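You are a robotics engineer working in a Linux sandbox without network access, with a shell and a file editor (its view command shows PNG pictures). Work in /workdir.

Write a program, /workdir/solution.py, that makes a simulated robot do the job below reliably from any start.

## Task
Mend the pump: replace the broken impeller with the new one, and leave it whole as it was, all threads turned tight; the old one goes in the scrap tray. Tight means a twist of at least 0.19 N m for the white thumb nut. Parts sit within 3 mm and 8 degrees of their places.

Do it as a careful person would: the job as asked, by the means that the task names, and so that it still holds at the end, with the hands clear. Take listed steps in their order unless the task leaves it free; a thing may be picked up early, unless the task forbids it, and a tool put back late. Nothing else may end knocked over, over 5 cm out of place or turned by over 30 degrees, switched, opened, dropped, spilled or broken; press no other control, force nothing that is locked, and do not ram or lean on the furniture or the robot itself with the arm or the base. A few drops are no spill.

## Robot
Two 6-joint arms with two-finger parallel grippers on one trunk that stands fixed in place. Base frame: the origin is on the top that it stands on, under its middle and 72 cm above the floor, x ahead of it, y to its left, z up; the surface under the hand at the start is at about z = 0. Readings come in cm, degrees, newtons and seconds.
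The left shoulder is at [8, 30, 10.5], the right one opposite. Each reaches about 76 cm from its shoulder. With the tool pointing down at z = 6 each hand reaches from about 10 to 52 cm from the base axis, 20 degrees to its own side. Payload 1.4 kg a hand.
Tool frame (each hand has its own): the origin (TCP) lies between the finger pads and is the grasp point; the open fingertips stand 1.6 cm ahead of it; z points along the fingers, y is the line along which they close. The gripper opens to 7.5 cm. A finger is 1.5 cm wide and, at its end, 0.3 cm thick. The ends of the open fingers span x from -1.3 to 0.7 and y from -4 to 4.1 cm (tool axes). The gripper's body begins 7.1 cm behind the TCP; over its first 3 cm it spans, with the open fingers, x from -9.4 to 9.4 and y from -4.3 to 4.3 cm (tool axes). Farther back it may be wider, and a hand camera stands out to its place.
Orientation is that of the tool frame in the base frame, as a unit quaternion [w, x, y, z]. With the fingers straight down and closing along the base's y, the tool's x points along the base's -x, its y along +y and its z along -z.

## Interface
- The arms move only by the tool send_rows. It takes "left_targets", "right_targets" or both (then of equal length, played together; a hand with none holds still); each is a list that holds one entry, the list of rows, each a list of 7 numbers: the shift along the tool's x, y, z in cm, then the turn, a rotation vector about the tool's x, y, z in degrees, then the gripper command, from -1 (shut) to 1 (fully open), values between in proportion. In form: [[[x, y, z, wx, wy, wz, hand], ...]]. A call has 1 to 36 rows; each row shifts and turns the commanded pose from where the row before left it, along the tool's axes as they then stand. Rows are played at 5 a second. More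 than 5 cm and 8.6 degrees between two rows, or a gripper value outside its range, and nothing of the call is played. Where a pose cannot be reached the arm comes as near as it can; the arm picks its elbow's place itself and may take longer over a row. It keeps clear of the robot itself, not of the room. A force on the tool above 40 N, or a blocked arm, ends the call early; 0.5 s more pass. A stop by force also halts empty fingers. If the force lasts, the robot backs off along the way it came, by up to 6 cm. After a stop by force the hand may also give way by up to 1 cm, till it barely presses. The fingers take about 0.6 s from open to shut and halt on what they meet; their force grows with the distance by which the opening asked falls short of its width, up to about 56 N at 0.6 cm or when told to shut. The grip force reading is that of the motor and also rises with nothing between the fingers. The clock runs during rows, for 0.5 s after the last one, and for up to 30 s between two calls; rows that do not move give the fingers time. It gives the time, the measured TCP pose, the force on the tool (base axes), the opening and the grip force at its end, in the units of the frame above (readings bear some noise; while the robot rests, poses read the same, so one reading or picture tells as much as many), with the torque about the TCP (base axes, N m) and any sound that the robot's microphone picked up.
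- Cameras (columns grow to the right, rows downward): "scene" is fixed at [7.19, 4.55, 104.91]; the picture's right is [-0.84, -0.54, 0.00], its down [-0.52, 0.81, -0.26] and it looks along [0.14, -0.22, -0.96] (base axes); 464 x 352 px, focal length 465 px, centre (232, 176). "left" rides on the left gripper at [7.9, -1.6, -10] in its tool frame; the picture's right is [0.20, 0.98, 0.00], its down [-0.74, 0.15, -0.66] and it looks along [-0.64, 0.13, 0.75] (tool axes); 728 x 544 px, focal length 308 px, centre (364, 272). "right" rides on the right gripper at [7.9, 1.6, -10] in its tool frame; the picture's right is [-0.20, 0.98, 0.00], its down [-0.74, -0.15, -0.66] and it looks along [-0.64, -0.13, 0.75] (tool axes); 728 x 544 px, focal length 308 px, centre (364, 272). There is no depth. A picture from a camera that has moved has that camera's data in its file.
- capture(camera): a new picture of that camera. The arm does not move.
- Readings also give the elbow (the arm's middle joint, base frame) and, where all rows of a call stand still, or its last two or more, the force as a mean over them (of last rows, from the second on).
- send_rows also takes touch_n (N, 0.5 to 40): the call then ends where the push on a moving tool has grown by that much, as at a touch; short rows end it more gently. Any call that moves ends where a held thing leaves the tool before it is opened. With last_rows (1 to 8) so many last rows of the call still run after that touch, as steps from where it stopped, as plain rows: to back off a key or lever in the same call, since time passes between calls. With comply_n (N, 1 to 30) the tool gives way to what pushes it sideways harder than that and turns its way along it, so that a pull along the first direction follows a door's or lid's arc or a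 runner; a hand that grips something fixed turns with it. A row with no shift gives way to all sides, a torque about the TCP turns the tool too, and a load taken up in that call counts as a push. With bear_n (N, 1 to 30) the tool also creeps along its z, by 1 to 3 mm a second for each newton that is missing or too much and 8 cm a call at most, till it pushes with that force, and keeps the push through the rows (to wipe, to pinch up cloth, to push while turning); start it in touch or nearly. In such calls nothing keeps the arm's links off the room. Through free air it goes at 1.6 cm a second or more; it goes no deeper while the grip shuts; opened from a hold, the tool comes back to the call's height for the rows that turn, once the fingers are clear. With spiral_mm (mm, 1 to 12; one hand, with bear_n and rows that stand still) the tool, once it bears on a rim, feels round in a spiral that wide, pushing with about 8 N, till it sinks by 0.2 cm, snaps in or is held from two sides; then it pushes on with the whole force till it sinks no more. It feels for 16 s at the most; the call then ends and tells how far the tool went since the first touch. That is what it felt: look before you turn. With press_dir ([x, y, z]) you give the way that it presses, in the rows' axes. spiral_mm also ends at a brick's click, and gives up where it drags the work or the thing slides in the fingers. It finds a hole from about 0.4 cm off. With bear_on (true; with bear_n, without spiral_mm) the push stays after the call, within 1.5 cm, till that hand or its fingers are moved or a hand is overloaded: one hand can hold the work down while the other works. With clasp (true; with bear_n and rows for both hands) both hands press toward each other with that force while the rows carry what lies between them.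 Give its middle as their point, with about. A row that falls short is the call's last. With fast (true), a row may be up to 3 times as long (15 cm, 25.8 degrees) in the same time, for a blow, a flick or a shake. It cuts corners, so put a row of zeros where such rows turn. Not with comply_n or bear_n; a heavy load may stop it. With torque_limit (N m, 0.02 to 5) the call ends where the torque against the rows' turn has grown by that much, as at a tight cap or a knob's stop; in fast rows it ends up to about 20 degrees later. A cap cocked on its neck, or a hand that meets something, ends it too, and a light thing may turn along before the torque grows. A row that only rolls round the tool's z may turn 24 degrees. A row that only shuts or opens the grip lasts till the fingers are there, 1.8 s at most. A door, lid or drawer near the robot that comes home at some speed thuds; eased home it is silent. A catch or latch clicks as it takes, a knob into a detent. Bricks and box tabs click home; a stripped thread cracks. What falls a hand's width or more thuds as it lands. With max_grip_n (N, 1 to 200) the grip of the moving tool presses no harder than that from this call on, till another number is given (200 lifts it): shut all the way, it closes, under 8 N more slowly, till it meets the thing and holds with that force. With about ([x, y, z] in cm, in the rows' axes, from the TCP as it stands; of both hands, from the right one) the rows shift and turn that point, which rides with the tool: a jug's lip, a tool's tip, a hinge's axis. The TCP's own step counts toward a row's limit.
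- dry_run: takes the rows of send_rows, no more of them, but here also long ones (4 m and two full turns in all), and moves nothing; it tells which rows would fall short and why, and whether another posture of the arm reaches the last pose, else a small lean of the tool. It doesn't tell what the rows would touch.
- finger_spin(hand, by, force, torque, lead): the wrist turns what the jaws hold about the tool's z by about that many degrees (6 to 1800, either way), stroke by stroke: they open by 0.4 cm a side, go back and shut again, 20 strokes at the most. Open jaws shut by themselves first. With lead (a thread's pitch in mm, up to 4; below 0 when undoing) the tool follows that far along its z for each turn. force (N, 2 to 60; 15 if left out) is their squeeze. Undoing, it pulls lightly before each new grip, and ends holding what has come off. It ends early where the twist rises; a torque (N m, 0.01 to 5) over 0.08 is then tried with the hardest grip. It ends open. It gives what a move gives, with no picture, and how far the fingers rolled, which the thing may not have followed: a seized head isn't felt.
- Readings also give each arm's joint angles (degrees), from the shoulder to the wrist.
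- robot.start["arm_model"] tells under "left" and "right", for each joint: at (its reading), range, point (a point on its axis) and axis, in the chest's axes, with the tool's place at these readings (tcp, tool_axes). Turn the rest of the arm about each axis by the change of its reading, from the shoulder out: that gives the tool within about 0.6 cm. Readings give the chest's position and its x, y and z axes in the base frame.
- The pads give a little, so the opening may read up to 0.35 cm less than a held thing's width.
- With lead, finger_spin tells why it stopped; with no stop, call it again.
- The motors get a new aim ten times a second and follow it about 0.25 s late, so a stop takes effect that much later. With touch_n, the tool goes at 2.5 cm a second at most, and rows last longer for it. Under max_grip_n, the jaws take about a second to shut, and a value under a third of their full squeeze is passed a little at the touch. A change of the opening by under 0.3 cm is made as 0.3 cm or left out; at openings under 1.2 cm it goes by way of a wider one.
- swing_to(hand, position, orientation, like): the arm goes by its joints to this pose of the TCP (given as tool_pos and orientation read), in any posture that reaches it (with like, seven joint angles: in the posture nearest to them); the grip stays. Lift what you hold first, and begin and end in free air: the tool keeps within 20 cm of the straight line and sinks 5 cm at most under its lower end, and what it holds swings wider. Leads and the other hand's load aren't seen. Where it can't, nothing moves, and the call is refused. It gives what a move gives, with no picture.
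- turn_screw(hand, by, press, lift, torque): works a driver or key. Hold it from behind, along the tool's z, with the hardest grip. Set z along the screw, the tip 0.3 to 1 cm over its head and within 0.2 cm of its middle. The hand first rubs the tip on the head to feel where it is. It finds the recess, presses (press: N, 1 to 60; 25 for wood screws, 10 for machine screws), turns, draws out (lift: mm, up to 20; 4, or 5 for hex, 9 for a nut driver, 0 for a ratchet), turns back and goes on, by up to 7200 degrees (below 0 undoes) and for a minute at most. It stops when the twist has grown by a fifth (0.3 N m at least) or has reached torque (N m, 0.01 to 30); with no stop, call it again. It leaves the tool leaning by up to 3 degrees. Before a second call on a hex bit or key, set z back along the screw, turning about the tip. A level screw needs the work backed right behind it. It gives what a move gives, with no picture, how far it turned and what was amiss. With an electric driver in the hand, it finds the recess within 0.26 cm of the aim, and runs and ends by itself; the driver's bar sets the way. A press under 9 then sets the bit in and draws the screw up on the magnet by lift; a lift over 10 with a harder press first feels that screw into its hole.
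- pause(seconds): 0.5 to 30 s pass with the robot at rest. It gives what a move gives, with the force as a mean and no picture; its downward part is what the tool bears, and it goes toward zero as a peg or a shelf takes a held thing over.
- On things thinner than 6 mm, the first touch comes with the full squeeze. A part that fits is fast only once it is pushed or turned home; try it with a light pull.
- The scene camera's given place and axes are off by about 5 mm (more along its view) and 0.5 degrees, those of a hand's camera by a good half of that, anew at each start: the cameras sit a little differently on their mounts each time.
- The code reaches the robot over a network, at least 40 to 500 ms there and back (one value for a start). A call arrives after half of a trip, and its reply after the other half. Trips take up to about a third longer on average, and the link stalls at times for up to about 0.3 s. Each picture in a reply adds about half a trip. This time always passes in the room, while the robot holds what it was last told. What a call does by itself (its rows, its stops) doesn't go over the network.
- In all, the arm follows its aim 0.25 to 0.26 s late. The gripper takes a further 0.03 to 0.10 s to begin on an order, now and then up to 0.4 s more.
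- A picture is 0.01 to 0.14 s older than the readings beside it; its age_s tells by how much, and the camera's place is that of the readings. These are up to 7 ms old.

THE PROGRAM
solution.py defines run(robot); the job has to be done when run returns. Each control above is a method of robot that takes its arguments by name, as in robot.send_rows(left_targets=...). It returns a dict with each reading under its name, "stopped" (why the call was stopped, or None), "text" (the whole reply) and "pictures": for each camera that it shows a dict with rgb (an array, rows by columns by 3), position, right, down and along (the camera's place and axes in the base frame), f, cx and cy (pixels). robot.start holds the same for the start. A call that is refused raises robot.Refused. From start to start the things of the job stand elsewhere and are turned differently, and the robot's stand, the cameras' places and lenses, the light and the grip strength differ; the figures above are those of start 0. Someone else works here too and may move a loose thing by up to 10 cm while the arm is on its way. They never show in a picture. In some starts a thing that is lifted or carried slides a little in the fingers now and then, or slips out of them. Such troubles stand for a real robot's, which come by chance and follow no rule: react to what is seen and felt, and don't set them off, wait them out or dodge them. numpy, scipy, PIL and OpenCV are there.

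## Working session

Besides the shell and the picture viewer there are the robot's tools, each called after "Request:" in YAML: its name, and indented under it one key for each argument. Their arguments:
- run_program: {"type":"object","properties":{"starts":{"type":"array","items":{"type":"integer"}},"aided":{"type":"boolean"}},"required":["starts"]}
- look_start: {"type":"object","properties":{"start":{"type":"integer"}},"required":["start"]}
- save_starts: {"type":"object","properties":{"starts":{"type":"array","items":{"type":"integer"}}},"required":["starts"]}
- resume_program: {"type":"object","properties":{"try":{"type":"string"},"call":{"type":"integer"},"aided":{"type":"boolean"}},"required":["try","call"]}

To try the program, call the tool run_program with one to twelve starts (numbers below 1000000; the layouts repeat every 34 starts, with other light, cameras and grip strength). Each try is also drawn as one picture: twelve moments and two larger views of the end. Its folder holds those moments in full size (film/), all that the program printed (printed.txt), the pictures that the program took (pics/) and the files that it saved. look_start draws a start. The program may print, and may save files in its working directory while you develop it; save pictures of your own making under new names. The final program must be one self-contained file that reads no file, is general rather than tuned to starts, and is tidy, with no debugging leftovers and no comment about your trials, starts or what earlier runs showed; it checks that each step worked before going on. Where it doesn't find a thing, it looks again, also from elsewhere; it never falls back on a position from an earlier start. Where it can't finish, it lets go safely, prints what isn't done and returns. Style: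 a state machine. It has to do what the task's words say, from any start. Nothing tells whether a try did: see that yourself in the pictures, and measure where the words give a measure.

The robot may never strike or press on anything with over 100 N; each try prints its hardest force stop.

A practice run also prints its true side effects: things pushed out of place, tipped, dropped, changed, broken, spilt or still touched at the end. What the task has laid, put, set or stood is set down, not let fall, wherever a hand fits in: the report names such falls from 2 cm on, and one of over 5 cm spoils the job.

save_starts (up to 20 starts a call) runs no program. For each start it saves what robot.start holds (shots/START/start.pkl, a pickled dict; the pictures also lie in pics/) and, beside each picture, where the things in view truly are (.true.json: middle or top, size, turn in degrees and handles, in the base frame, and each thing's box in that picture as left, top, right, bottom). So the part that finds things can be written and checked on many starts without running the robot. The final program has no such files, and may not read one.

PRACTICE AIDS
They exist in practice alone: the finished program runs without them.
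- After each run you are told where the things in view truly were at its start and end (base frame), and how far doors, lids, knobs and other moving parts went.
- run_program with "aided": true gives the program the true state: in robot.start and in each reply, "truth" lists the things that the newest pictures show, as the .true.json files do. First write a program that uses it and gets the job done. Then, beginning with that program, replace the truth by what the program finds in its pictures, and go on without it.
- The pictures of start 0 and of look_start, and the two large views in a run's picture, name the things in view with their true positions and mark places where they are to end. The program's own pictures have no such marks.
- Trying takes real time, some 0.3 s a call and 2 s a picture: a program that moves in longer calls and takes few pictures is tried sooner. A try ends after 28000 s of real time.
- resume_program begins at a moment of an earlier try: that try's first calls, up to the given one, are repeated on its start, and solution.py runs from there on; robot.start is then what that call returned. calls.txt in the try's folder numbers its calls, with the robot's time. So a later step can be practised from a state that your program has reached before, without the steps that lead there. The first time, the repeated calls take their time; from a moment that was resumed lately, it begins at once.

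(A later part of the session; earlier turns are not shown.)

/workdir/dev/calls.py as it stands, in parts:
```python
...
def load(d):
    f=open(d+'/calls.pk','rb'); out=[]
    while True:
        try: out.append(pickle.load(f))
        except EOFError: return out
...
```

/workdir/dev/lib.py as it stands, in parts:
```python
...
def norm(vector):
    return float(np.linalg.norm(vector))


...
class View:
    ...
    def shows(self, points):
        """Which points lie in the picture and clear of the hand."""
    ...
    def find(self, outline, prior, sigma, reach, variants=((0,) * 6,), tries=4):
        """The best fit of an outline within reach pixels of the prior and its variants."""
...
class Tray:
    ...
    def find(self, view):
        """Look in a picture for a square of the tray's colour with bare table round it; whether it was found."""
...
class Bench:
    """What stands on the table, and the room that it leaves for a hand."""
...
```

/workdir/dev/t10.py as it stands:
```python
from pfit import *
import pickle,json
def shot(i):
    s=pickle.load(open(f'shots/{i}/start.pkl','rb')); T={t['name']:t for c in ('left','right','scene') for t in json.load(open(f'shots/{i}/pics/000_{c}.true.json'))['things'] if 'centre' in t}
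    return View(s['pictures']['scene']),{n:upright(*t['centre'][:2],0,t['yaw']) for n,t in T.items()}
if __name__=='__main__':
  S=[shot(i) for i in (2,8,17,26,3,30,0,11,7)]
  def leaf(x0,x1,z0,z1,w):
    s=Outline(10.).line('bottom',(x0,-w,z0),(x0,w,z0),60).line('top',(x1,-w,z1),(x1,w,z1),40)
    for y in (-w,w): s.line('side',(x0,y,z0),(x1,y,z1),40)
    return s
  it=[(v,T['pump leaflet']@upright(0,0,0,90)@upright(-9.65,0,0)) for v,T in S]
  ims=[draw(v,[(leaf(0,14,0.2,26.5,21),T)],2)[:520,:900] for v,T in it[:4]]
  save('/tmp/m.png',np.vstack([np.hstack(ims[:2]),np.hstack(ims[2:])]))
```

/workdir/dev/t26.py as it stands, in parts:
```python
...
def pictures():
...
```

```bash
cd /workdir && cat src/g_job.py; cat dev/xa.py; cat build.sh; cat dev/t26.py
```

```text
# ---------------------------------------------------------------- the job, as a state machine

class Job:
    """Each state is a method that does one step, checks it and gives the next state.

    When a step fails, the recovery states bring hands and parts into order and then take it up again.
    """

    TRIES = 7

    def __init__(self, robot):
        self.robot, self.bench = robot, Bench()
        self.workers = [Fitter(Arm(robot, side), self.bench) for side in ("right", "left")]
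        self.main, self.helper = self.workers
        self.main.other, self.helper.other = self.helper, self.main
        self.done = set()           # the parts that are where they are to end
        self.surveyed = False       # whether the pump and the trays are known to be where they were seen
        self.state = self.survey
        self.step = self.fetch_spare  # the state of the job itself that is due
        self.failures = 0

    def run(self):
        while self.state:
            log("STATE", self)
            try:
                working = self.state == self.step
                self.state = self.state()
                if working:
                    self.step, self.failures = self.state, 0
            except (Trouble, self.robot.Refused) as trouble:
                print(f"{self.state.__name__}: {trouble}")
                self.surveyed &= not isinstance(trouble, Moved)
                self.failures += 1
                self.state = self.back_off if self.failures < self.TRIES else self.give_up

    def use(self, worker):
        """Make way for an arm."""
        worker.other.park()
        worker.check_camera()
        return worker

    def fetch(self, part, worker, for_pump=True):
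        """Have an arm pick a part up; if it lies beyond that arm's reach, the other sets it nearer."""
        self.bring_near(part, worker)
        self.use(worker).pick_up(part, for_pump)

    def bring_near(self, part, worker):
        if not worker.reaches(part.spot, part):
            self.use(worker.other).pick_up(part, for_pump=False)
            worker.other.lay_down(worker)

    # ---- getting ready

    def survey(self):
        """Find the things on the table, moving the arms where they hide one."""
        bench = self.bench
        missing = [bench.find_pump, bench.find_leaflet, bench.scrap.find, bench.spares.find]
        for inward in (None, 0, 30, 60):
            for worker in self.workers:
                if inward is not None and (worker.arm.side == "right" or bench.shelf is not None):
                    worker.stand_by(worker.high_pose(inward, 20))
            for camera in ("scene",) if inward is None else ("scene", "left", "right"):
                view = View(self.robot.capture(camera=camera)["pictures"][camera])
                missing = [find for find in missing if not find(view)]
                if not missing:
                    return self.get_ready
        raise Moved("the pump, the leaflet or a tray is not to be seen")

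    def get_ready(self):
        """Give the pump to the nearer arm, and calibrate that arm on it."""
        bench = self.bench
        self.main, self.helper = sorted(self.workers, key=lambda w: norm(bench.pump[:2, 3] - w.arm.base))
        self.main.park()
        from_afar = bench.pump
        self.use(self.main).calibrate()
        shift = (*(bench.pump - from_afar)[:2, 3], 0)
        bench.leaflet = shifted(bench.leaflet, shift)
        for tray in (bench.scrap, bench.spares):
            tray.place = shifted(tray.place, shift)
        if bench.new.gripped is None:
            bench.new.place = bench.spares.place @ pose((0, 0, Tray.FLOOR))
        self.surveyed = True
        return self.put_in_order

    def scrap_spot(self, worker):
        """A spot in the scrap tray that this arm reaches, or None."""
        centre = self.bench.scrap.place[:2, 3]
        spots = (centre - polar(nearer, worker.outward(centre)) for nearer in (0, 2))
        return next((spot for spot in spots if worker.reaches(spot, self.bench.old)), None)

    def fetch_spare(self):
        """Get the new impeller within the main arm's reach, and plan where the other parts will lie."""
        bench = self.bench
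        self.bring_near(bench.new, self.main)
        self.use(self.main)
        if self.scrap_spot(self.main) is None:
            self.main.free_spot(bench.old, self.helper)
        for part in (bench.cover, *bench.nuts, bench.cap):
            self.main.free_spot(part)
            log("berth", part.berth)
        return self.take_off_nut

    # ---- taking the pump apart

    def take_off_nut(self):
        nut = next((nut for nut in self.bench.nuts if nut.fitted), None)
        if nut is None:
            return self.take_off_cover
        self.use(self.main).unscrew(nut)
        self.main.lay_down()
        return self.take_off_nut

    def lay_aside(self, part, other=None):
        if part.fitted:
            self.use(self.main).take_out(part)
            self.main.lay_down(other)

    def take_off_cover(self):
        self.lay_aside(self.bench.cover)
        return self.take_off_cap

    def take_off_cap(self):
        self.lay_aside(self.bench.cap)
        return self.scrap_old_impeller

    def scrap_old_impeller(self):
        old, tray = self.bench.old, self.bench.scrap
        worker = next((w for w in (self.main, self.helper) if self.scrap_spot(w) is not None), None)
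        if worker is None:
            raise Moved("the scrap tray is out of reach")
        if worker is self.helper:
            self.lay_aside(old, self.helper)
        if old.fitted:
            self.use(worker).take_out(old)
        elif not tray.holds(old):
            self.fetch(old, worker, for_pump=False)
        if worker.load:
            spot = self.scrap_spot(worker)
            if not tray.surrounds(worker.hold_over(spot), spot):
                raise Moved("the scrap tray is not where it was")
            worker.set_down(spot)
        if not tray.holds(old):
            raise Trouble("the old impeller is not in the scrap tray")
        self.done.add(old)
        return self.fit_new_impeller

    # ---- putting it together

    def put_on(self, part, push):
        if part.fitted:
            self.use(self.main).take_out(part)
            self.main.lay_down()
        self.fetch(part, self.main)
        self.main.fit_in(push)
        if not self.main.is_home(part):
            raise Trouble(f"the {part.name} is not home")
        self.done.add(part)

    def fit_new_impeller(self):
        self.put_on(self.bench.new, 8)
        return self.fit_cap

    def fit_cap(self):
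        self.put_on(self.bench.cap, 28)
        return self.fit_cover

    def fit_cover(self):
        self.put_on(self.bench.cover, 8)
        return self.screw_on_nut

    def screw_on_nut(self):
        nut = next((nut for nut in self.bench.nuts if nut not in self.done), None)
        if nut is None:
            return self.stand_clear
        main = self.use(self.main)
        if nut.fitted and self.failures > 2:
            main.unscrew(nut)
            main.lay_down()
        if nut.fitted:
            main.reach_down_to(nut, *main.swing(nut)[1:])
        else:
            self.fetch(nut, main)
            main.start_thread()
        main.run_down(nut)
        main.tighten(nut)
        if not main.is_home(nut) and nut.undone > 300:
            raise Trouble(f"{nut.name} is not home")
        self.done.add(nut)
        return self.screw_on_nut

    def stand_clear(self):
        for worker in self.workers:
            worker.park()
        print("The pump is mended.")

    # ---- when a step has failed

    def back_off(self):
        for worker in self.workers:
            if worker.arm.mount is not None and not worker.parked:
                worker.back_off()
        return self.put_in_order if self.surveyed else self.survey

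    def put_in_order(self):
        """Empty the hands, find any lost part, and take it out of the way if it lies on the pump or in a tray."""
        bench = self.bench
        for worker in self.workers:
            if worker.load:
                self.use(worker).lay_down()
        for part in bench.parts:
            if part.lost:
                workers = sorted(self.workers, key=lambda w: w.parked)
                if not any(self.use(worker).search(part) for worker in workers):
                    raise Trouble(f"the {part.name} is not to be found")
            tray = {bench.old: bench.scrap, bench.new: bench.spares}.get(part)
            if part.fallen and part.place is not None and bench.floor(part.spot) > 0 and not (tray and tray.holds(part)):
                self.fetch(part, self.main, for_pump=False)
                self.main.lay_down()
        return self.step

    def give_up(self):
        """Set down what the hands hold, take them away and say what is left to do."""
        for worker in self.workers:
            if worker.arm.mount is None:
                continue
            with suppress(Trouble, self.robot.Refused):
                if worker.load:
                    worker.back_off()
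                if worker.load:
                    worker.lay_down()
            with suppress(Trouble, self.robot.Refused):
                if worker.load:
                    worker.let_down(self.bench.floor(worker.grip[:2, 3]))
                worker.back_off()
                worker.park()
        left = [part.name for part in self.bench.parts if part not in self.done]
        print(f"Stopped at {self.step.__name__}. Not done: {', '.join(left) or 'taking the hands away'}.")


def run(robot):
    Job(robot).run()
import sys as _sys
def run(robot):
    _out=_sys.stdout; f=open('log.txt','w')
    class Tee:
        def write(s,t): f.write(t); f.flush(); s.buf+=t; *L,s.buf=s.buf.split('\n'); [_out.write(l[:200]+'\n') for l in L if not l.startswith(('  ','=='))]
        def flush(s): pass
    t=_sys.stdout=Tee(); t.buf=''
    robot=_SPY[0]=Spy(robot); job=None
    if 'BLOBS' in globals() and robot.start['clock']>1:
        key=min(BLOBS,key=lambda c:abs(c-robot.start['clock'])); job=restore(robot,BLOBS[key]); B=Bench()
        for p,q in zip(job.bench.parts,B.parts):
            for k,v in vars(q).items():
                if k not in ('fitted','berth','place','held','gripped','lost','fallen','undone','proud','period') or not hasattr(p,k): setattr(p,k,v)
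        for p,q in ((job.bench.scrap,B.scrap),(job.bench.spares,B.spares)): p.height,p.outline=q.height,q.outline
        if not hasattr(job,'step'):
            job.step,job.surveyed,job.done=job.state,True,set(job.tight); job.main.parked,job.helper.parked=False,True
            for n in job.bench.nuts: n.undone=0 if n.fitted else 2160
        for w in job.workers:
            if w.arm.sightings and isinstance(w.arm.sightings[0][2],str):
                w.arm.sightings=[(j,T,E[2,3],np.array([0,0,12,4,4,0.])) for j,T,n,E in w.arm.sightings]
    job=job or Job(robot)
    if 'TRIES' in globals(): Job.TRIES=TRIES
    try: experiment(job,robot) if 'experiment' in globals() else job.run()
    finally: _sys.stdout=_out
#!/bin/bash
# ./build.sh            -> final solution.py (log lines stripped)
# ./build.sh x1 x2 ...  -> dev solution.py (core + hook + dev files)
cd /workdir
cat src/*.py > dev/core.py
cat dev/core.py dev/hook.py > dev/lib.py
if [ $# -gt 0 ]; then cat dev/lib.py > solution.py; for f in "$@"; do cat dev/$f.py >> solution.py; done
else grep -vE '^\s*log\(' dev/core.py | python3 -c "import sys;print(sys.stdin.read().rstrip())" > solution.py; fi
python3 -c "import ast;ast.parse(open('solution.py').read())"
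from lib import *
import glob,json,pickle,sys,time
from calls import load
from PIL import Image
def pictures():
    for f in sorted(glob.glob('shots/*/start.pkl'),key=lambda f:int(f.split('/')[1])):
        i=f.split('/')[1]; s=pickle.load(open(f,'rb'))
        T={t['name']:t for c in ('left','right','scene') for t in json.load(open(f'shots/{i}/pics/000_{c}.true.json'))['things'] if 'centre' in t}
        for c in ('scene','left','right'): yield f's{i}{c[0]}',c,View(s['pictures'][c]),T
    for d in sorted(glob.glob('runs/020_*')):
        C=load(d); T={}
        for n,name,k,o,p in C[:40]:
            for t in o.get('truth') or []:
                if 'centre' in t: T.setdefault(t['name'],t)
        caps=[(n,k['camera'],o,p) for n,name,k,o,p in C if name=='capture']
        files=sorted(glob.glob(d+'/pics/*.png'))[3:]
        for (n,cam,o,p),f in zip(caps,files):
            if n<30: yield f'{d[-3:]}#{n}{cam[0]}',cam,View(dict(p[cam],rgb=np.array(Image.open(f).convert('RGB')))),T
        for f in sorted(glob.glob(d+'/v*_load.pkl')):
            v,_=loadv(f)
            if norm(v.tool[:2,3]-T['scrap tray']['centre'][:2])<4 and v.tool[2,3]<9: yield f'{d[-3:]}{f.split("/")[-1][:4]}','hover',v,T
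if __name__=='__main__':
    B=Bench(); R=[]
    import lib
    last=[None]
    lib.log=lambda tag,x=None,*a: last.__setitem__(0,x)
    for name,cam,v,T in pictures():
        for tray,tn in ((B.scrap,'scrap tray'),(B.spares,'blue spares tray')):
            if tn not in T: continue
            ok=tray.find(v); sc,sh,P=last[0]
            R.append((name,cam,tray.name,sc,sh,norm(P[:2,3]-T[tn]['centre'][:2]),wrap(yaw_of(P)-T[tn]['yaw'],90),ok))
    pickle.dump(R,open('/tmp/R.pk','wb'))
```

```bash
cd /workdir && ls -la /tmp/R.pk; python3 - <<'E'
import pickle, numpy as np
R=pickle.load(open('/tmp/R.pk','rb'))
print(len(R))
for cam in ('scene','left','right','hover'):
  for tn in ('scrap tray','spares tray'):
    r=[x for x in R if x[1]==cam and x[2]==tn]
    if not r: continue
    good=[x for x in r if x[5]<3.2]; bad=[x for x in r if x[5]>=3.2]
    print('==',cam,tn,len(r),'good',len(good),'bad',len(bad))
    if good:
        print(' good scores',np.sort([round(float(x[3]),2) for x in good])[:25])
        print(' good shares',np.sort([round(float(x[4]),2) for x in good])[:25])
        ok=[x for x in good if x[7]]
        if ok: print(' ok',len(ok),'err pct',np.percentile([x[5] for x in ok],[50,90,100]).round(2),'yaw',np.percentile([abs(x[6]) for x in ok],[50,90,100]).round(1))
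    for x in sorted(bad,key=lambda x:-x[3])[:6]: print('   bad',x[0],round(float(x[3]),2),round(float(x[4]),2),round(x[5],1))
E
```

```text
-rw-r--r-- 1 agent agent 33342 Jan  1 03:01 /tmp/R.pk
624
== scene scrap tray 93 good 79 bad 14
 good scores [0.3  0.32 0.32 0.32 0.32 0.39 0.4  0.45 0.48 0.48 0.48 0.55 0.6  0.64
 0.71 0.74 0.74 0.76 0.78 0.79 0.8  0.8  0.82 0.82 0.83]
 good shares [0.18 0.18 0.21 0.31 0.34 0.35 0.35 0.39 0.4  0.41 0.44 0.57 0.58 0.58
 0.59 0.62 0.63 0.63 0.63 0.65 0.66 0.66 0.7  0.73 0.75]
 ok 65 err pct [1.   2.02 2.94] yaw [2.  3.6 6. ]
   bad s9s 0.52 0.46 4.0
   bad s13s 0.44 0.0 38.2
   bad s33s 0.39 0.0 52.4
   bad 361#1s 0.39 0.0 57.0
   bad s21s 0.35 0.0 55.5
   bad s23s 0.34 0.32 8.1
== scene spares tray 93 good 90 bad 3
 good scores [0.36 0.39 0.41 0.41 0.42 0.54 0.56 0.58 0.58 0.6  0.61 0.61 0.62 0.65
 0.66 0.68 0.69 0.7  0.7  0.71 0.71 0.71 0.72 0.74 0.84]
 good shares [0.23 0.24 0.24 0.24 0.26 0.38 0.39 0.4  0.4  0.41 0.44 0.44 0.45 0.46
 0.48 0.48 0.5  0.5  0.5  0.51 0.51 0.55 0.58 0.59 0.6 ]
 ok 71 err pct [0.67 1.53 2.42] yaw [2. 4. 6.]
   bad s94s 0.78 0.98 67.1
   bad 348#1s 0.51 0.49 52.8
   bad 348#20s 0.49 0.47 52.3
== left scrap tray 96 good 1 bad 95
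 good scores [0.53]
 good shares [0.42]
   bad 342#29l 0.92 0.83 4.2
   bad 342#15l 0.88 0.85 3.8
   bad 349#19l 0.56 0.47 5.6
   bad 342#12l 0.39 0.28 4.2
   bad 348#5l 0.39 0.0 54.6
   bad 348#24l 0.39 0.0 54.6
== left spares tray 96 good 64 bad 32
 good scores [0.26 0.32 0.36 0.38 0.39 0.39 0.4  0.4  0.41 0.41 0.43 0.51 0.57 0.62
 0.62 0.64 0.65 0.68 0.7  0.71 0.71 0.71 0.72 0.73 0.74]
 good shares [0.15 0.2  0.23 0.23 0.26 0.26 0.26 0.28 0.28 0.28 0.29 0.36 0.37 0.43
 0.44 0.45 0.49 0.5  0.53 0.53 0.53 0.54 0.54 0.57 0.57]
 ok 46 err pct [1.26 2.01 2.72] yaw [ 2.  9. 13.]
   bad s32l 0.34 0.0 29.5
   bad s2l 0.24 0.0 31.0
   bad s22l 0.24 0.0 37.1
   bad s26l 0.24 0.0 29.1
   bad s30l 0.24 0.0 22.1
   bad s60l 0.24 0.0 29.1
== right scrap tray 102 good 34 bad 68
 good scores [0.37 0.38 0.39 0.39 0.4  0.4  0.41 0.43 0.5  0.52 0.58 0.6  0.66 0.68
 0.78 0.78 0.79 0.86 0.87 0.93 0.97 0.97 1.02 1.05 1.06]
 good shares [0.24 0.24 0.25 0.25 0.26 0.26 0.28 0.31 0.37 0.38 0.43 0.44 0.53 0.54
 0.64 0.64 0.65 0.7  0.71 0.75 0.84 0.87 0.88 0.88 0.9 ]
 ok 20 err pct [1.06 2.6  3.01] yaw [2.  5.1 6. ]
   bad 349#10r 1.12 0.87 5.8
   bad 351#14r 0.72 0.61 5.6
   bad 346#12r 0.39 0.27 31.6
   bad 343#8r 0.35 0.0 34.4
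   bad 351#20r 0.34 0.3 4.9
   bad s136r 0.32 0.03 40.8
== right spares tray 102 good 3 bad 99
 good scores [0.32 0.92 0.94]
 good shares [0.18 0.76 0.76]
 ok 2 err pct [2.32 2.44 2.47] yaw [3.5 5.5 6. ]
   bad 341#15r 0.96 0.67 3.8
   bad 349#12r 0.81 0.75 6.3
   bad 340#15r 0.76 0.56 3.2
   bad 343#12r 0.74 0.53 3.3
   bad 349#10r 0.73 0.63 8.2
   bad 361#16r 0.73 0.54 4.8
== hover scrap tray 21 good 21 bad 0
 good scores [0.62 0.62 0.62 0.64 0.65 0.67 0.68 0.8  0.82 0.83 0.83 0.83 0.84 0.84
 0.85 0.85 0.85 0.85 0.86 0.86 0.87]
 good shares [0.74 0.74 0.75 0.75 0.76 0.76 0.77 0.79 0.8  0.8  0.8  0.8  0.81 0.81
 0.81 0.82 0.82 0.82 0.82 0.82 0.83]
 ok 14 err pct [0.78 0.98 1.28] yaw [0.5 1.  4. ]
== hover spares tray 21 good 0 bad 21
   bad 340v181 0.32 0.0 32.3
   bad 340v322 0.32 0.0 32.9
   bad 340v218 0.31 0.0 32.7
   bad 340v285 0.31 0.0 32.7
   bad 340v354 0.31 0.0 32.7
   bad 340v385 0.31 0.0 32.7
```

```bash
cd /workdir && cat dev/mont.py; python3 dev/mont.py /tmp/m.png 3 1.2 shots/94/pics/000_scene.png shots/9/pics/000_scene.png shots/13/pics/000_scene.png shots/33/pics/000_scene.png shots/21/pics/000_scene.png shots/60/pics/000_scene.png; ls runs/020_start348/pics | head
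```

```text
import sys
from PIL import Image, ImageDraw
# usage: mont.py out cols scale  file[:l,t,r,b][:rot] ...
out,cols,sc=sys.argv[1],int(sys.argv[2]),float(sys.argv[3])
ims=[]
for a in sys.argv[4:]:
    p=a.split(':'); im=Image.open(p[0]).convert('RGB')
    if len(p)>1 and p[1]: im=im.crop(tuple(map(int,p[1].split(','))))
    if len(p)>2: im=im.rotate(int(p[2]))
    im=im.resize((int(im.width*sc),int(im.height*sc)),Image.LANCZOS)
    ImageDraw.Draw(im).text((3,3),p[0].split('/')[-1][:14],fill=(255,0,255))
    ims.append(im)
w=max(i.width for i in ims);h=max(i.height for i in ims)
W=Image.new('RGB',(w*cols,h*((len(ims)+cols-1)//cols)))
for j,im in enumerate(ims): W.paste(im,((j%cols)*w,(j//cols)*h))
W.save(out)
000_left.json
000_left.png
000_right.json
000_right.png
000_scene.json
000_scene.png
001_scene.json
001_scene.png
005_scene.json
005_scene.png
```

View /tmp/m.png

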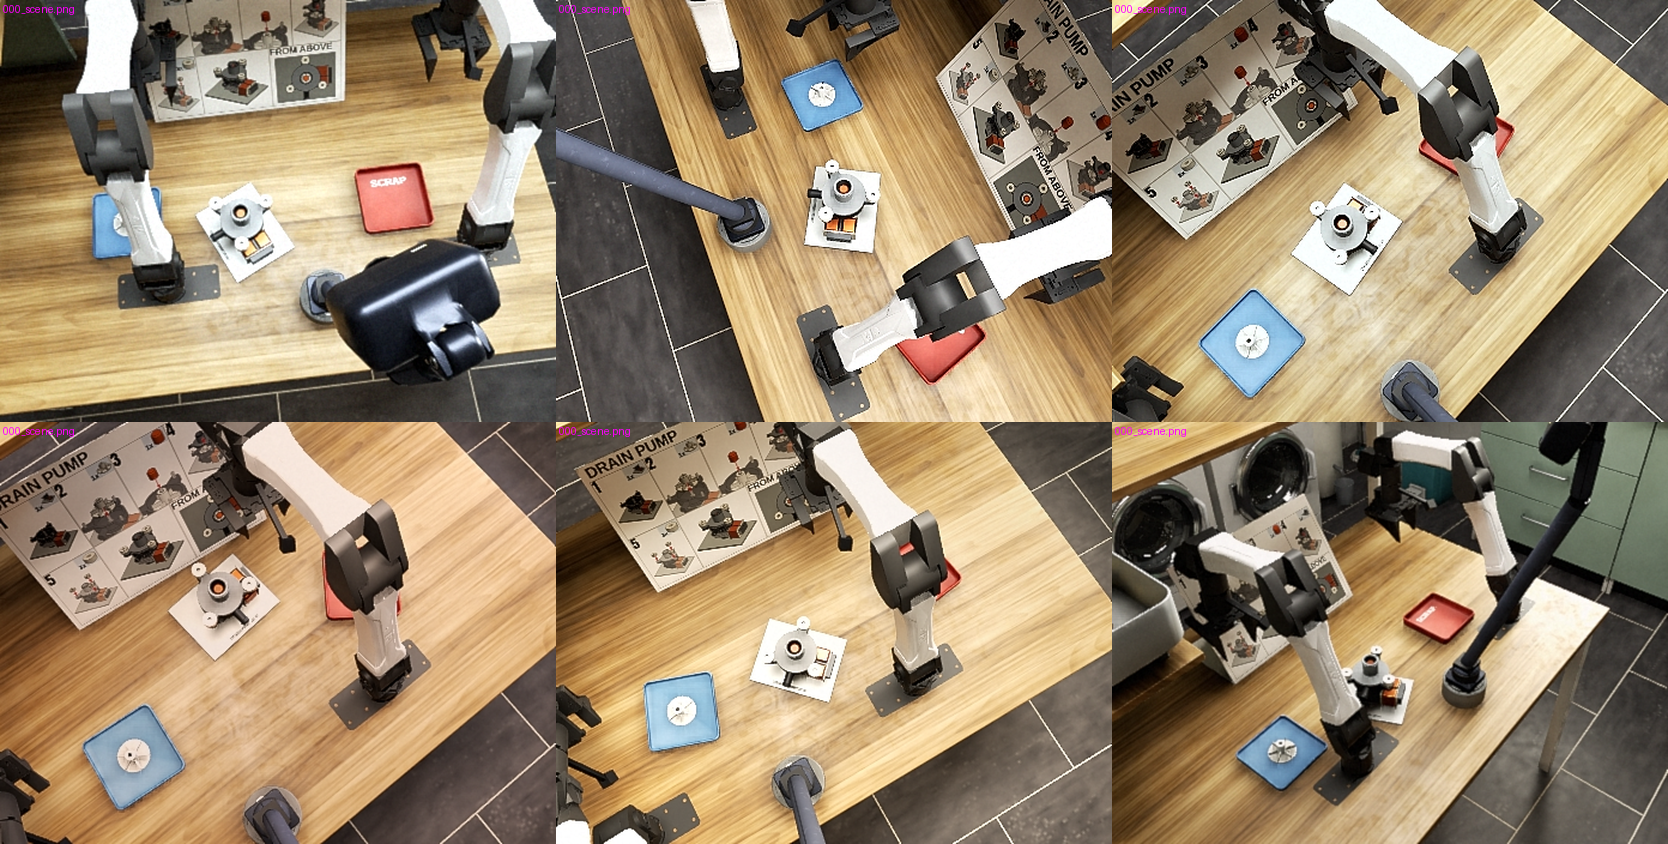

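```bash
cd /workdir && cat > dev/t27.py <<'E'
from t26 import *
import lib
B=Bench(); last=[None]; lib.log=lambda tag,x=None,*a: last.__setitem__(0,x)
V=[(n,v,T) for n,c,v,T in pictures() if c=='scene' and n[0]=='s']
out=[n for n,v,T in V for tn in ('scrap tray','blue spares tray') if tn not in T or not v.shows(np.array(T[tn]['centre'])+np.array([(a,b,0) for a in (-6,6) for b in (-6,6)])).all()]
print('partly outside',out)
for name,fn in (('old',is_blue),('b',lambda r,b:(b>0.0)&(r<-0.12)),('c',lambda r,b:(b-r>0.13)&(r<-0.08)&(b>0))):
    B.spares.coloured=fn; R=[]
    for n,v,T in V:
        B.spares.find(v); sc,sh,P=last[0]
        if 'blue spares tray' in T: R.append((n,sc,sh,round(norm(P[:2,3]-T['blue spares tray']['centre'][:2]),1)))
    print(name,'low',sorted(R,key=lambda r:r[1])[:12],'\n  bad',[r for r in R if r[3]>2.6])
E
python3 dev/t27.py; grep -n -i -E "drawn|cap|STATE" runs/020_start343/log.txt | cut -c1-220 | sed -n 1,40p; cat dev/calls.py
```

```text
partly outside ['s4s', 's34s', 's71s']
old low [('s34s', 0.36, 0.26, 1.4), ('s4s', 0.54, 0.51, 1.7), ('s119s', 0.58, 0.39, 1.7), ('s26s', 0.62, 0.4, 0.7), ('s85s', 0.65, 0.45, 0.2), ('s128s', 0.66, 0.44, 1.3), ('s187s', 0.69, 0.46, 1.4), ('s17s', 0.7, 0.48, 2.0), ('s12s', 0.71, 0.72, 0.6), ('s30s', 0.71, 0.5, 2.2), ('s51s', 0.71, 0.5, 0.6), ('s94s', 0.78, 0.98, 67.1)] 
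  bad [('s94s', 0.78, 0.98, 67.1)]
b low [('s34s', 0.34, 0.23, 1.4), ('s4s', 0.41, 0.38, 2.2), ('s119s', 0.56, 0.37, 1.7), ('s94s', 0.6, 0.41, 0.7), ('s12s', 0.62, 0.62, 0.6), ('s26s', 0.62, 0.4, 0.7), ('s85s', 0.63, 0.45, 0.9), ('s128s', 0.64, 0.42, 1.4), ('s17s', 0.67, 0.45, 2.0), ('s187s', 0.67, 0.44, 1.4), ('s30s', 0.69, 0.48, 2.2), ('s51s', 0.69, 0.48, 0.6)] 
  bad []
c low [('s34s', 0.36, 0.28, 4.1), ('s4s', 0.52, 0.49, 1.7), ('s119s', 0.58, 0.38, 1.7), ('s94s', 0.62, 0.43, 0.7), ('s26s', 0.63, 0.4, 0.7), ('s85s', 0.65, 0.45, 0.2), ('s128s', 0.66, 0.43, 1.4), ('s17s', 0.69, 0.48, 2.0), ('s187s', 0.69, 0.46, 1.4), ('s12s', 0.7, 0.7, 0.6), ('s30s', 0.7, 0.49, 2.2), ('s51s', 0.71, 0.49, 0.6)] 
  bad [('s34s', 0.36, 0.28, 4.1)]
8:  #8 see first 0.85 n=352 (26.93 -5.26 0.37 | 2.0 -1.6 -98.7) | body[26.7,-6.6,5.2]y-101t0 cover[27.8,-6.8,10.0]y-101t0 cap[26.7,-6.6,10.3]y-101t0
9:  #10 see first 0.86 n=352 (25.96 -6.66 -0.03 | -0.5 0.0 -98.8) | body[26.7,-6.6,5.2]y-101t0 cover[27.8,-6.8,10.0]y-101t0 cap[26.7,-6.6,10.3]y-101t0
10:  #12 see first 0.91 n=328 (25.89 -6.27 0.03 | 0.9 0.2 -99.0) | body[26.7,-6.6,5.2]y-101t0 cover[27.8,-6.8,10.0]y-101t0 cap[26.7,-6.6,10.3]y-101t0
27:  #34 see pump 0.87 n=258 (26.09 -6.70 -0.04 | -0.0 -0.3 -99.8) | body[26.7,-6.6,5.2]y-101t0 cover[27.8,-6.8,10.0]y-101t0 cap[26.7,-6.6,10.3]y-101t0
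29:  #39 see pump 0.70 n=308 (25.83 -6.88 -0.02 | -0.7 0.0 -99.6) | body[26.7,-6.6,5.2]y-101t0 cover[27.8,-6.8,10.0]y-101t0 cap[26.7,-6.6,10.3]y-101t0
34:  #45 see pump 0.62 n=311 (25.85 -6.88 -0.02 | -0.7 0.0 -99.6) | body[26.7,-6.6,5.2]y-101t0 cover[27.8,-6.8,10.0]y-101t0 cap[26.7,-6.6,10.3]y-101t0
39:  #51 see pump 0.63 n=309 (25.88 -6.90 -0.03 | -0.6 -0.0 -99.6) | body[26.7,-6.6,5.2]y-101t0 cover[27.8,-6.8,10.0]y-101t0 cap[26.7,-6.6,10.3]y-101t0
51:  #67 see pump 0.88 n=271 (26.08 -6.46 0.04 | 0.3 -0.3 -99.7) | body[26.7,-6.6,5.2]y-101t0 cover[27.8,-6.8,10.0]y-101t0 cap[26.7,-6.6,10.3]y-101t0
53:  #72 see pump 0.84 n=288 (26.00 -6.70 0.13 | -0.5 0.0 -99.7) | body[26.7,-6.6,5.2]y-101t0 cover[27.8,-6.8,10.0]y-101t0 cap[26.7,-6.6,10.3]y-101t0
58:  #78 see pump 0.75 n=294 (25.99 -6.68 0.12 | -0.4 -0.0 -99.6) | body[26.7,-6.6,5.2]y-101t0 cover[27.8,-6.8,10.0]y-101t0 cap[26.7,-6.6,10.3]y-101t0
63:  #84 see pump 0.71 n=299 (25.97 -6.68 0.13 | -0.5 0.1 -99.7) | body[26.7,-6.6,5.2]y-101t0 cover[27.8,-6.8,10.0]y-101t0 cap[26.7,-6.6,10.3]y-101t0
75:  #100 see pump 0.87 n=266 (25.81 -6.55 0.12 | -0.0 -0.3 -99.7) | body[26.7,-6.6,5.2]y-101t0 cover[27.8,-6.8,10.0]y-101t0 cap[26.7,-6.6,10.3]y-101t0
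77:  #105 see pump 0.81 n=235 (25.71 -6.86 -0.06 | -0.7 0.1 -99.7) | body[26.7,-6.6,5.2]y-101t0 cover[27.8,-6.8,10.0]y-101t0 cap[26.7,-6.6,10.3]y-101t0
82:  #111 see pump 0.59 n=241 (25.61 -6.89 -0.07 | -0.4 0.0 -98.9) | body[26.6,-6.7,5.2]y-100t0 cover[27.7,-7.0,10.0]y-100t0 cap[26.6,-6.7,10.3]y-100t0
87:  #117 see pump 0.63 n=238 (25.59 -6.94 -0.07 | -0.3 0.0 -98.9) | body[26.6,-6.7,5.2]y-100t0 cover[27.7,-7.0,10.0]y-100t0 cap[26.6,-6.7,10.3]y-100t0
100:  #133 see pump 0.86 n=244 (25.59 -6.93 0.02 | 0.5 -0.2 -97.9) | body[26.5,-6.8,5.2]y-99t0 cover[27.5,-7.1,10.0]y-99t0 cap[26.5,-6.8,10.3]y-99t0
101:  #135 see pump 0.84 n=221 (25.52 -7.03 -0.01 | 0.4 -0.2 -97.9) | body[26.5,-6.8,5.2]y-99t0 cover[27.5,-7.1,10.0]y-99t0 cap[26.5,-6.8,10.3]y-99t0
102:  #138 t=424.8 shut (25.49 -7.07 9.24 | 0.2 0.3 50.1) lag=[-0.14  0.23  0.02] F=[1.6 0.8 2.6] Tz=0.07 gap=3.41   | body[26.5,-6.8,5.2]y-99t0 cover[27.5,-7.1,10.0]y-99t0 cap[26.5,-6.8,10.3]y-99t0
103:  #139 t=427.0 drawn (25.68 -7.09 10.21 | 0.4 0.4 49.8) lag=[-0.23  0.01  0.19] F=[-0.6  0.6 -2.1] Tz=-0.06 gap=3.41   | body[26.5,-6.8,5.2]y-99t0 cover[27.7,-7.1,11.0]y-99t0 cap[26.5,-6.8,10.3]y-99t0
104:  #141 see load 0.84 n=170 (25.64 -7.10 12.88 | 0.7 -0.3 -97.8) | body[26.5,-6.8,5.2]y-99t0 cover[27.6,-7.2,15.0]y-99t1 cap[26.5,-6.8,10.3]y-99t0 bro[26.5,-6.9,8.0]y-99t0
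110:== take_off_cap #147 t=442.2
111:  #150 see pump 0.91 n=220 (25.53 -7.03 0.06 | -0.2 0.1 -98.1) | body[26.5,-6.8,5.2]y-99t0 cap[26.5,-6.8,10.3]y-99t0 bro[26.5,-6.9,8.0]y-99t0
112:  #152 see pump 0.89 n=209 (25.45 -7.01 0.05 | -0.2 0.2 -98.0) | body[26.5,-6.8,5.2]y-99t0 cap[26.5,-6.8,10.3]y-99t0 bro[26.5,-6.9,8.0]y-99t0
113:  #155 t=454.5 shut (25.48 -7.08 9.92 | -0.1 0.2 50.0) lag=[ 0.31  0.14 -0.21] F=[-1.9 -2.1  0.2] Tz=0.03 gap=1.6   | body[26.5,-6.8,5.2]y-99t0 cap[26.5,-6.8,10.3]y-99t0 bro[26.5,-6.9,8.0]y-99t0
114:  #156 t=456.9 drawn (25.01 -7.52 10.31 | -1.2 0.9 50.1) lag=[0.46 0.56 0.74] F=[ -2.2  -2.4 -19.2] Tz=0.03 gap=1.6   | body[25.9,-7.4,5.4]y-98t1 cap[26.0,-7.4,10.5]y-98t2 bro[26.0,-7.4,8.2]y-98t1
115:take_off_cap: the cap does not come out
118:== take_off_cap #160 t=462.4
119:  #163 see pump 0.89 n=218 (24.82 -7.54 0.03 | -0.0 0.1 -97.2) | body[25.8,-7.4,5.2]y-98t0 cap[25.8,-7.4,10.3]y-98t0 bro[25.8,-7.4,8.0]y-98t0
120:  #165 see pump 0.90 n=209 (24.69 -7.52 0.07 | -0.1 0.2 -97.0) | body[25.8,-7.4,5.2]y-98t0 cap[25.8,-7.4,10.3]y-98t0 bro[25.8,-7.4,8.0]y-98t0
121:  #169 t=473.6 shut (24.74 -7.66 9.76 | -0.3 -0.1 49.9) lag=[ 0.21  0.19 -0.18] F=[1.9 1.5 3.3] Tz=0.03 gap=1.6   | body[25.8,-7.4,5.2]y-98t0 cap[25.8,-7.4,10.3]y-98t0 bro[25.8,-7.4,8.0]y-98t0
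122:  #170 t=476.2 drawn (24.30 -7.96 10.26 | -1.0 1.1 50.0) lag=[0.42 0.47 0.82] F=[  0.6  -0.2 -20.3] Tz=-0.05 gap=1.6   | body[25.2,-7.8,5.5]y-97t1 cap[25.2,-7.8,10.6]y-98t1 bro[25.2,-7.8,8.3]y-96t1
123:take_off_cap: the cap does not come out
126:== take_off_cap #174 t=481.7
127:  #177 see pump 0.90 n=218 (24.05 -8.14 0.02 | -0.1 0.1 -95.6) | body[24.9,-7.9,5.2]y-96t0 cap[24.9,-7.9,10.3]y-98t0 bro[24.9,-8.0,8.0]y-96t0
128:  #179 see pump 0.90 n=208 (23.92 -8.12 0.03 | -0.1 0.1 -95.5) | body[24.9,-7.9,5.2]y-96t0 cap[24.9,-7.9,10.3]y-98t0 bro[24.9,-8.0,8.0]y-96t0
129:  #182 t=491.6 shut (23.86 -8.13 9.81 | -0.1 0.1 50.6) lag=[ 0.44  0.15 -0.02] F=[-3.4 -3.3  0.1] Tz=0.02 gap=1.6   | body[24.9,-7.9,5.2]y-96t0 cap[24.9,-7.9,10.3]y-98t0 bro[24.9,-8.0,8.0]y-96t0
130:  #183 t=494.0 drawn (23.46 -8.58 10.27 | -1.0 1.0 50.6) lag=[0.48 0.49 0.76] F=[ -1.6  -2.3 -19.9] Tz=0.03 gap=1.6   | body[24.4,-8.4,5.4]y-96t1 cap[24.5,-8.4,10.6]y-98t1 bro[24.4,-8.4,8.3]y-96t1
131:take_off_cap: the cap does not come out
134:== take_off_cap #187 t=499.5
135:  #190 see pump 0.87 n=218 (23.33 -8.77 0.04 | -0.0 -0.1 -94.7) | body[24.2,-8.5,5.2]y-95t0 cap[24.2,-8.5,10.3]y-97t0 bro[24.2,-8.6,8.0]y-95t0
import pickle,sys,numpy as np
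np.set_printoptions(suppress=True,precision=1,linewidth=220)
def load(d):
    f=open(d+'/calls.pk','rb'); out=[]
    while True:
        try: out.append(pickle.load(f))
        except EOFError: return out
if __name__=='__main__':
    d,a,b=sys.argv[1],int(sys.argv[2]),int(sys.argv[3])
    for n,name,k,o,p in load(d):
        if a<=n<=b and name=='send_rows':
            s='right' if 'right_targets' in k else 'left'
            ex={x:v for x,v in o.items() if not x.startswith(('clock','left_','right_','chest','text','truth','pictures','stopped'))}
            print(n,o['clock'],s[0],len(k[s+'_targets'][0]),{x:v for x,v in k.items() if 'targets' not in x},o[s+'_tool_pos'],np.array(o[s+'_joint angles'])[[0,1,3,4,5,6]],o[s+'_force'],o[s+'_finger_gap'],(o['stopped'] or '')[:60],str(ex)[:200] if ex else '')
```

```bash
cd /workdir && cat dev/t16.py dev/t17.py dev/hook.py; python3 - <<'E'
import json,glob,numpy as np
np.set_printoptions(precision=1,suppress=True,linewidth=200)
rows=[]
for i in range(34):
    T={}
    for c in ('left','right','scene'):
        for t in json.load(open(f'shots/{i}/pics/000_{c}.true.json'))['things']:
            if 'centre' in t: T[t['name']]=t
    if i==0: print(list(T))
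    g=lambda k:[t for n,t in T.items() if k in n]
    try:
        L=g('leaflet')[0] if g('leaflet') else g('instr')[0]
        rows.append([i,*L['centre'][:2],L['yaw'],*g('body')[0]['centre'][:2],*g('scrap')[0]['centre'][:2],*g('blue')[0]['centre'][:2]])
    except Exception as e: print(i,'missing',e)
R=np.array(rows); print(R)
print('leaf-pump y',(R[:,2]-R[:,5]).min(),(R[:,2]-R[:,5]).max())
print('leaf-scrap',(R[:,1:3]-R[:,6:8]).min(0),(R[:,1:3]-R[:,6:8]).max(0))
print('leaf-blue',(R[:,1:3]-R[:,8:10]).min(0),(R[:,1:3]-R[:,8:10]).max(0))
E
```

```text
from t10 import *
class R: Refused=type("Refused",(Exception,),{})
def mk(i):
    r=R(); r.start=pickle.load(open(f'shots/{i}/start.pkl','rb')); return r
if __name__=='__main__':
  a=Arm(mk(0),'left'); print(a.limits.T)
  for i in (0,3,7,18,11,2):
    a=Arm(mk(i),'left'); v,T=shot(i); print(i,a.joints,'leaf',T['pump leaflet'][:2,3],'blue',T['blue spares tray'][:2,3]); print(a.chain(a.joints)[2].round(1).tolist(),a.read[:3,3])
  for r,z in ((16,2),(22,2),(22,13.5),(30,2),(30,13.5),(40,2),(40,13)):
    j=a.solve(gripping(6+r,30,z,0)); print(r,z,j,a.margin(gripping(6+r,30,z,0)),a.chain(j)[2][:,[0,2]].round(1).tolist())
  for i in range(34):
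    v,T=shot(i); a=Arm(mk(i),'left'); L=T['pump leaflet'][:2,3]; B=T['blue spares tray'][:2,3];P=T['drain pump body'][:2,3];S=T['scrap tray'][:2,3]
    print(i,'L',L,'B',B,'P',P,'S',S,'mean',(L+B+P+S)/4,a.read[:3,3].round(0),a.joints[:4].round(0))
from t16 import *
import time
for i in range(34):
    r=mk(i); v,T=shot(i); J=Job(r); b=J.bench
    b.pump=T['drain pump body']; b.leaflet=T['pump leaflet']@upright(0,0,0,90)@upright(-9.65,0,0); b.spares.place=T['blue spares tray']; b.scrap.place=T['scrap tray']
    b.new.place=b.spares.place@pose((0,0,.4))
    for w in J.workers:
        rest=w.high_pose(); a=w.arm; j=a.solve(rest); w.waiting=np.vstack([a.links(j),apply(rest,b.HAND),[rest[:3,3]]])
    J.main,J.helper=sorted(J.workers,key=lambda w:norm(b.pump[:2,3]-w.arm.base)); m,h=J.main,J.helper
    t=time.time(); o=f"{i} {m.arm.side} shelf{b.shelf[:2].round(0)} az{J.workers[1].outward(J.workers[1].high_pose()[:3,3]):.0f}"
    try:
        if not m.reaches(b.new.spot,b.new):
            b.new.berth=m.free_spot(b.new,h); o+=f" relay{b.new.berth} hy{wrap(h.pick_yaw(b.new,False)-h.outward(b.new.place[:3,3])):.0f}"; b.new.place=upright(*b.new.berth,0)
        if J.scrap_spot(m) is None: b.old.berth=m.free_spot(b.old,h); o+=f" oldrelay{b.old.berth} {J.scrap_spot(h)}"
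        for p in (b.cover,*b.nuts,b.cap): p.berth=m.free_spot(p); o+=f" {p.berth}"
        o+=' swings '+str([int(round(m.swing(n)[2]-m.swing(n)[0])) for n in b.nuts])
    except Trouble as e: o+=' TROUBLE '+str(e)
    print(o,f'{time.time()-t:.1f}s')
import pickle as _pk
np.set_printoptions(suppress=True,precision=2,linewidth=220)
def f6(T): return '(%.2f %.2f %.2f | %.1f %.1f %.1f)'%(*T[:3,3],*(np.degrees([np.arctan2(-T[1,2],abs(T[2,2])),np.arctan2(T[0,2],abs(T[2,2]))])),yaw_of(T if T[2,2]>0 else T@FLIP))
_STD=('clock','left_','right_','chest','text','truth','pictures','stopped',"right joints","left joints")
def st(a,tag=''):
    r=a.reply; ex={k:v for k,v in r.items() if not k.startswith(_STD)}
    print(f"{tag} t={r['clock']} #{_N[0]} tool={f6(a.tool)} F={a.force} Tq={a.torque} gap={a.gap} gf={r[a.side+'_finger_force']} J={a.joints[[3,5]]} stop={r['stopped']} {ex or ''}")
_N=[0]; _LOG=[]
class Spy:
    def __init__(s,r): s._r=r; s.start=r.start; s.Refused=r.Refused; s.truth=r.start.get('truth')
    def __getattr__(s,n):
        f=getattr(s._r,n)
        def g(**k):
            _N[0]+=1; o=f(**k)
            _pk.dump((_N[0],n,k,{a:b for a,b in o.items() if a not in('pictures','text')},{c:{a:b for a,b in p.items() if a!='rgb'} for c,p in o.get('pictures',{}).items()}),open('calls.pk','ab'))
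            if o.get('truth'): s.truth=o['truth']
            return o
        return g
def tr(robot,*names):
    print('   truth:','; '.join(f"{t['name']} {t['centre']} y{t['yaw']} t{t.get('tilt')}" for t in robot.truth if 'centre' in t and any(n in t['name'] for n in names)))
def draw(v,items,sc=2):
    im=cv2.resize(v.rgb,None,fx=sc,fy=sc,interpolation=cv2.INTER_CUBIC)
    for o,T in items:
        _,u,n=v.trace(o,T)
        for p in u: cv2.circle(im,(int(round((p[0]+.5)*sc-.5)),int(round((p[1]+.5)*sc-.5))),1,(255,0,255),-1)
    return im
def keep(v,tag,**k):
    _pk.dump(dict(picture=dict(rgb=v.rgb,f=v.f,cx=v.centre[0]+.5,cy=v.centre[1]+.5),camera=v.camera,tool=v.tool,gap=v.gap,**k),open(f'v{_N[0]:03d}_{tag}.pkl','wb'))
    cv2.imwrite(f'v{_N[0]:03d}_{tag}.png',v.rgb[...,::-1])
def loadv(f):
    d=_pk.load(open(f,'rb')); return View(d['picture'],d['camera'],d['tool'],d['gap']),d
def save(n,im): cv2.imwrite(n,im[...,::-1])
_SPY=[None]
def _spy(): return _SPY[0]
Spy.__reduce_ex__=lambda s,p:(_spy,())
def tshort(names=None,near=None):
    T=_SPY[0].truth or []
    return ' '.join(f"{t['name'].split()[-1] if 'impeller' not in t['name'] else t['name'][:3]}{t['centre']}y{t['yaw']:.0f}t{t.get('tilt')}".replace(', ',',') for t in T if 'centre' in t and 'leaflet' not in t['name'] and (near is None or norm(np.array(t['centre'][:2])-near[:2])<3.0))
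KEEP=[True]
def log(tag,x=None,fit=None,shape=None):
    if isinstance(x,View):
        print(f"  #{_N[0]} see {tag} {fit.score:.2f} n={fit.count} {f6(fit.place)} | {tshort(near=fit.place[:3,3])}" if fit else f"  #{_N[0]} pic {tag}")
        if KEEP[0]: keep(x,tag.replace(' ','_'),P=fit.place if fit else None)
    elif isinstance(x,Arm):
        r=x.reply; G=x.tool@inv(LEANING); C=x.aim@inv(LEANING)
        ex={k:v for k,v in r.items() if not k.startswith(_STD)}
        print(f"  #{_N[0]} t={r['clock']} {tag} {f6(G)} lag={C[:3,3]-G[:3,3]} F={x.force} Tz={x.torque[2]} gap={x.gap} {(r['stopped'] or '')[:70]} {ex or ''} | {tshort(near=G[:3,3])}")
    elif type(x).__name__=='Job':
        print(f"== {x.state.__name__} #{_N[0]} t={x.main.arm.reply['clock']}"); checkpoint(x,x.state.__name__,False)
    else: print(f"  #{_N[0]} {tag}",'' if x is None else x)
def checkpoint(obj,tag,say=True):
    import sys,types
    m=sys.modules['sol']=types.ModuleType('sol')
    for n,o in list(globals().items()):
        if isinstance(o,(type,types.FunctionType)) and o.__module__ in('<run_path>','sol'): o.__module__='sol'; setattr(m,n,o)
    _pk.dump((obj,_N[0]),open(f'state_{_N[0]:03d}_{tag}.pk','wb'))
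def restore(robot,blob):
    import base64,zlib,io
    class U(_pk.Unpickler):
        def find_class(s,m,n): return globals()[{'Worker':'Fitter'}.get(n,n)] if m=='sol' else super().find_class(m,n)
    obj,_N[0]=U(io.BytesIO(zlib.decompress(base64.b64decode(blob)))).load(); return obj
['drain pump body', 'new impeller', 'grey pump cover', 'orange shaft cap', 'white thumb nut', 'scrap tray', 'pump leaflet', 'blue spares tray']
[[   0.    58.2  -14.3  -92.    21.7  -16.    22.7  -38.    24.2   13.2]
 [   1.    59.7   -2.   -88.    18.2   -6.4   22.5  -31.7   24.4   23.9]
 [   2.    57.6    4.4  -99.    14.9    2.3   25.   -21.9   23.6   34. ]
 [   3.    58.4   -3.6  -92.    26.7   -6.6   22.9  -29.5   23.9   23.7]
 [   4.    57.5  -15.8  -86.    23.1  -13.9   23.9  -41.5   25.8   14.2]
 [   5.    56.8   -3.5  -97.    17.7   -4.7   24.4  -29.5   25.6   22.2]
 [   6.    59.7   -5.5  -96.    20.2   -4.4   22.8  -29.8   24.9   22. ]
 [   7.    56.5  -11.7  -78.    29.8  -14.3   25.5  -38.6   23.8   13. ]
 [   8.    59.7   16.6  -86.    24.1   19.6   23.9   -9.6   25.7   44.4]
 [   9.    58.3   -4.8  -93.    19.3   -3.6   25.1  -32.2   25.1   22.3]
 [  10.    56.7   -4.2  -97.    25.7   -7.7   23.2  -31.6   24.    22.6]
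 [  11.    57.   -15.4  -96.    24.1  -13.2   22.2  -41.2   23.9   13. ]
 [  12.    56.5  -14.6  -84.    32.4  -14.6   25.   -41.9   24.9   13.6]
 [  13.    56.2  -12.2  -95.    27.   -11.5   23.9  -41.2   25.7   13.4]
 [  14.    57.8   -2.7  -83.    24.9   -6.7   23.5  -28.2   24.7   23. ]
 [  15.    58.6  -15.3  -86.    29.3  -15.1   22.1  -41.3   26.    13.8]
 [  16.    57.   -14.8 -101.    30.2  -11.6   22.6  -40.6   25.5   13.7]
 [  17.    59.4   13.9  -94.    35.1   18.8   25.8   -9.8   25.7   44.4]
 [  18.    57.5   -8.   -88.    32.5   -6.5   23.5  -34.9   24.6   17.9]
 [  19.    58.3  -11.9  -95.    22.6  -17.3   22.3  -40.5   24.4   14.2]
 [  20.    56.6   -8.6  -94.    20.9   -7.8   21.9  -34.4   23.9   18.1]
 [  21.    57.7  -13.9  -92.    21.3  -11.5   24.8  -42.    23.8   13.9]
 [  22.    56.2   -0.7  -94.    18.1   -3.3   23.3  -23.6   26.1   27.1]
 [  23.    56.    -7.1  -83.    22.1   -9.5   25.8  -33.6   26.1   19.2]
 [  24.    58.7   -5.4  -89.    30.6   -9.2   24.9  -29.6   25.8   24.1]
 [  25.    59.7  -13.1  -94.    27.3  -12.8   22.3  -40.5   24.1   13.9]
 [  26.    52.7   10.4  -89.    15.5   14.2   18.9  -16.9   20.1   37.7]
 [  27.    59.2   -4.9  -90.    26.1   -7.8   22.9  -31.5   26.2   24.4]
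 [  28.    59.6   -4.2  -92.    25.    -5.    24.5  -29.4   25.5   24.4]
 [  29.    57.3   -5.1  -90.    21.5   -5.2   25.9  -29.1   23.4   23. ]
 [  30.    57.4   14.1  -92.    30.4   18.2   24.4   -9.6   23.7   43.4]
 [  31.    58.4   -5.2  -85.    25.9   -4.2   24.1  -28.2   25.2   23.3]
 [  32.    58.6  -13.4  -87.    18.7   -9.8   23.9  -41.1   25.3   14.6]
 [  33.    56.5  -13.6  -95.    35.8  -16.1   23.1  -39.4   23.3   13.3]]
leaf-pump y -4.9 5.4
leaf-scrap [30.2 22.9] [37.4 29.7]
leaf-blue [ 29.9 -30.5] [ 35.6 -24.7]
```

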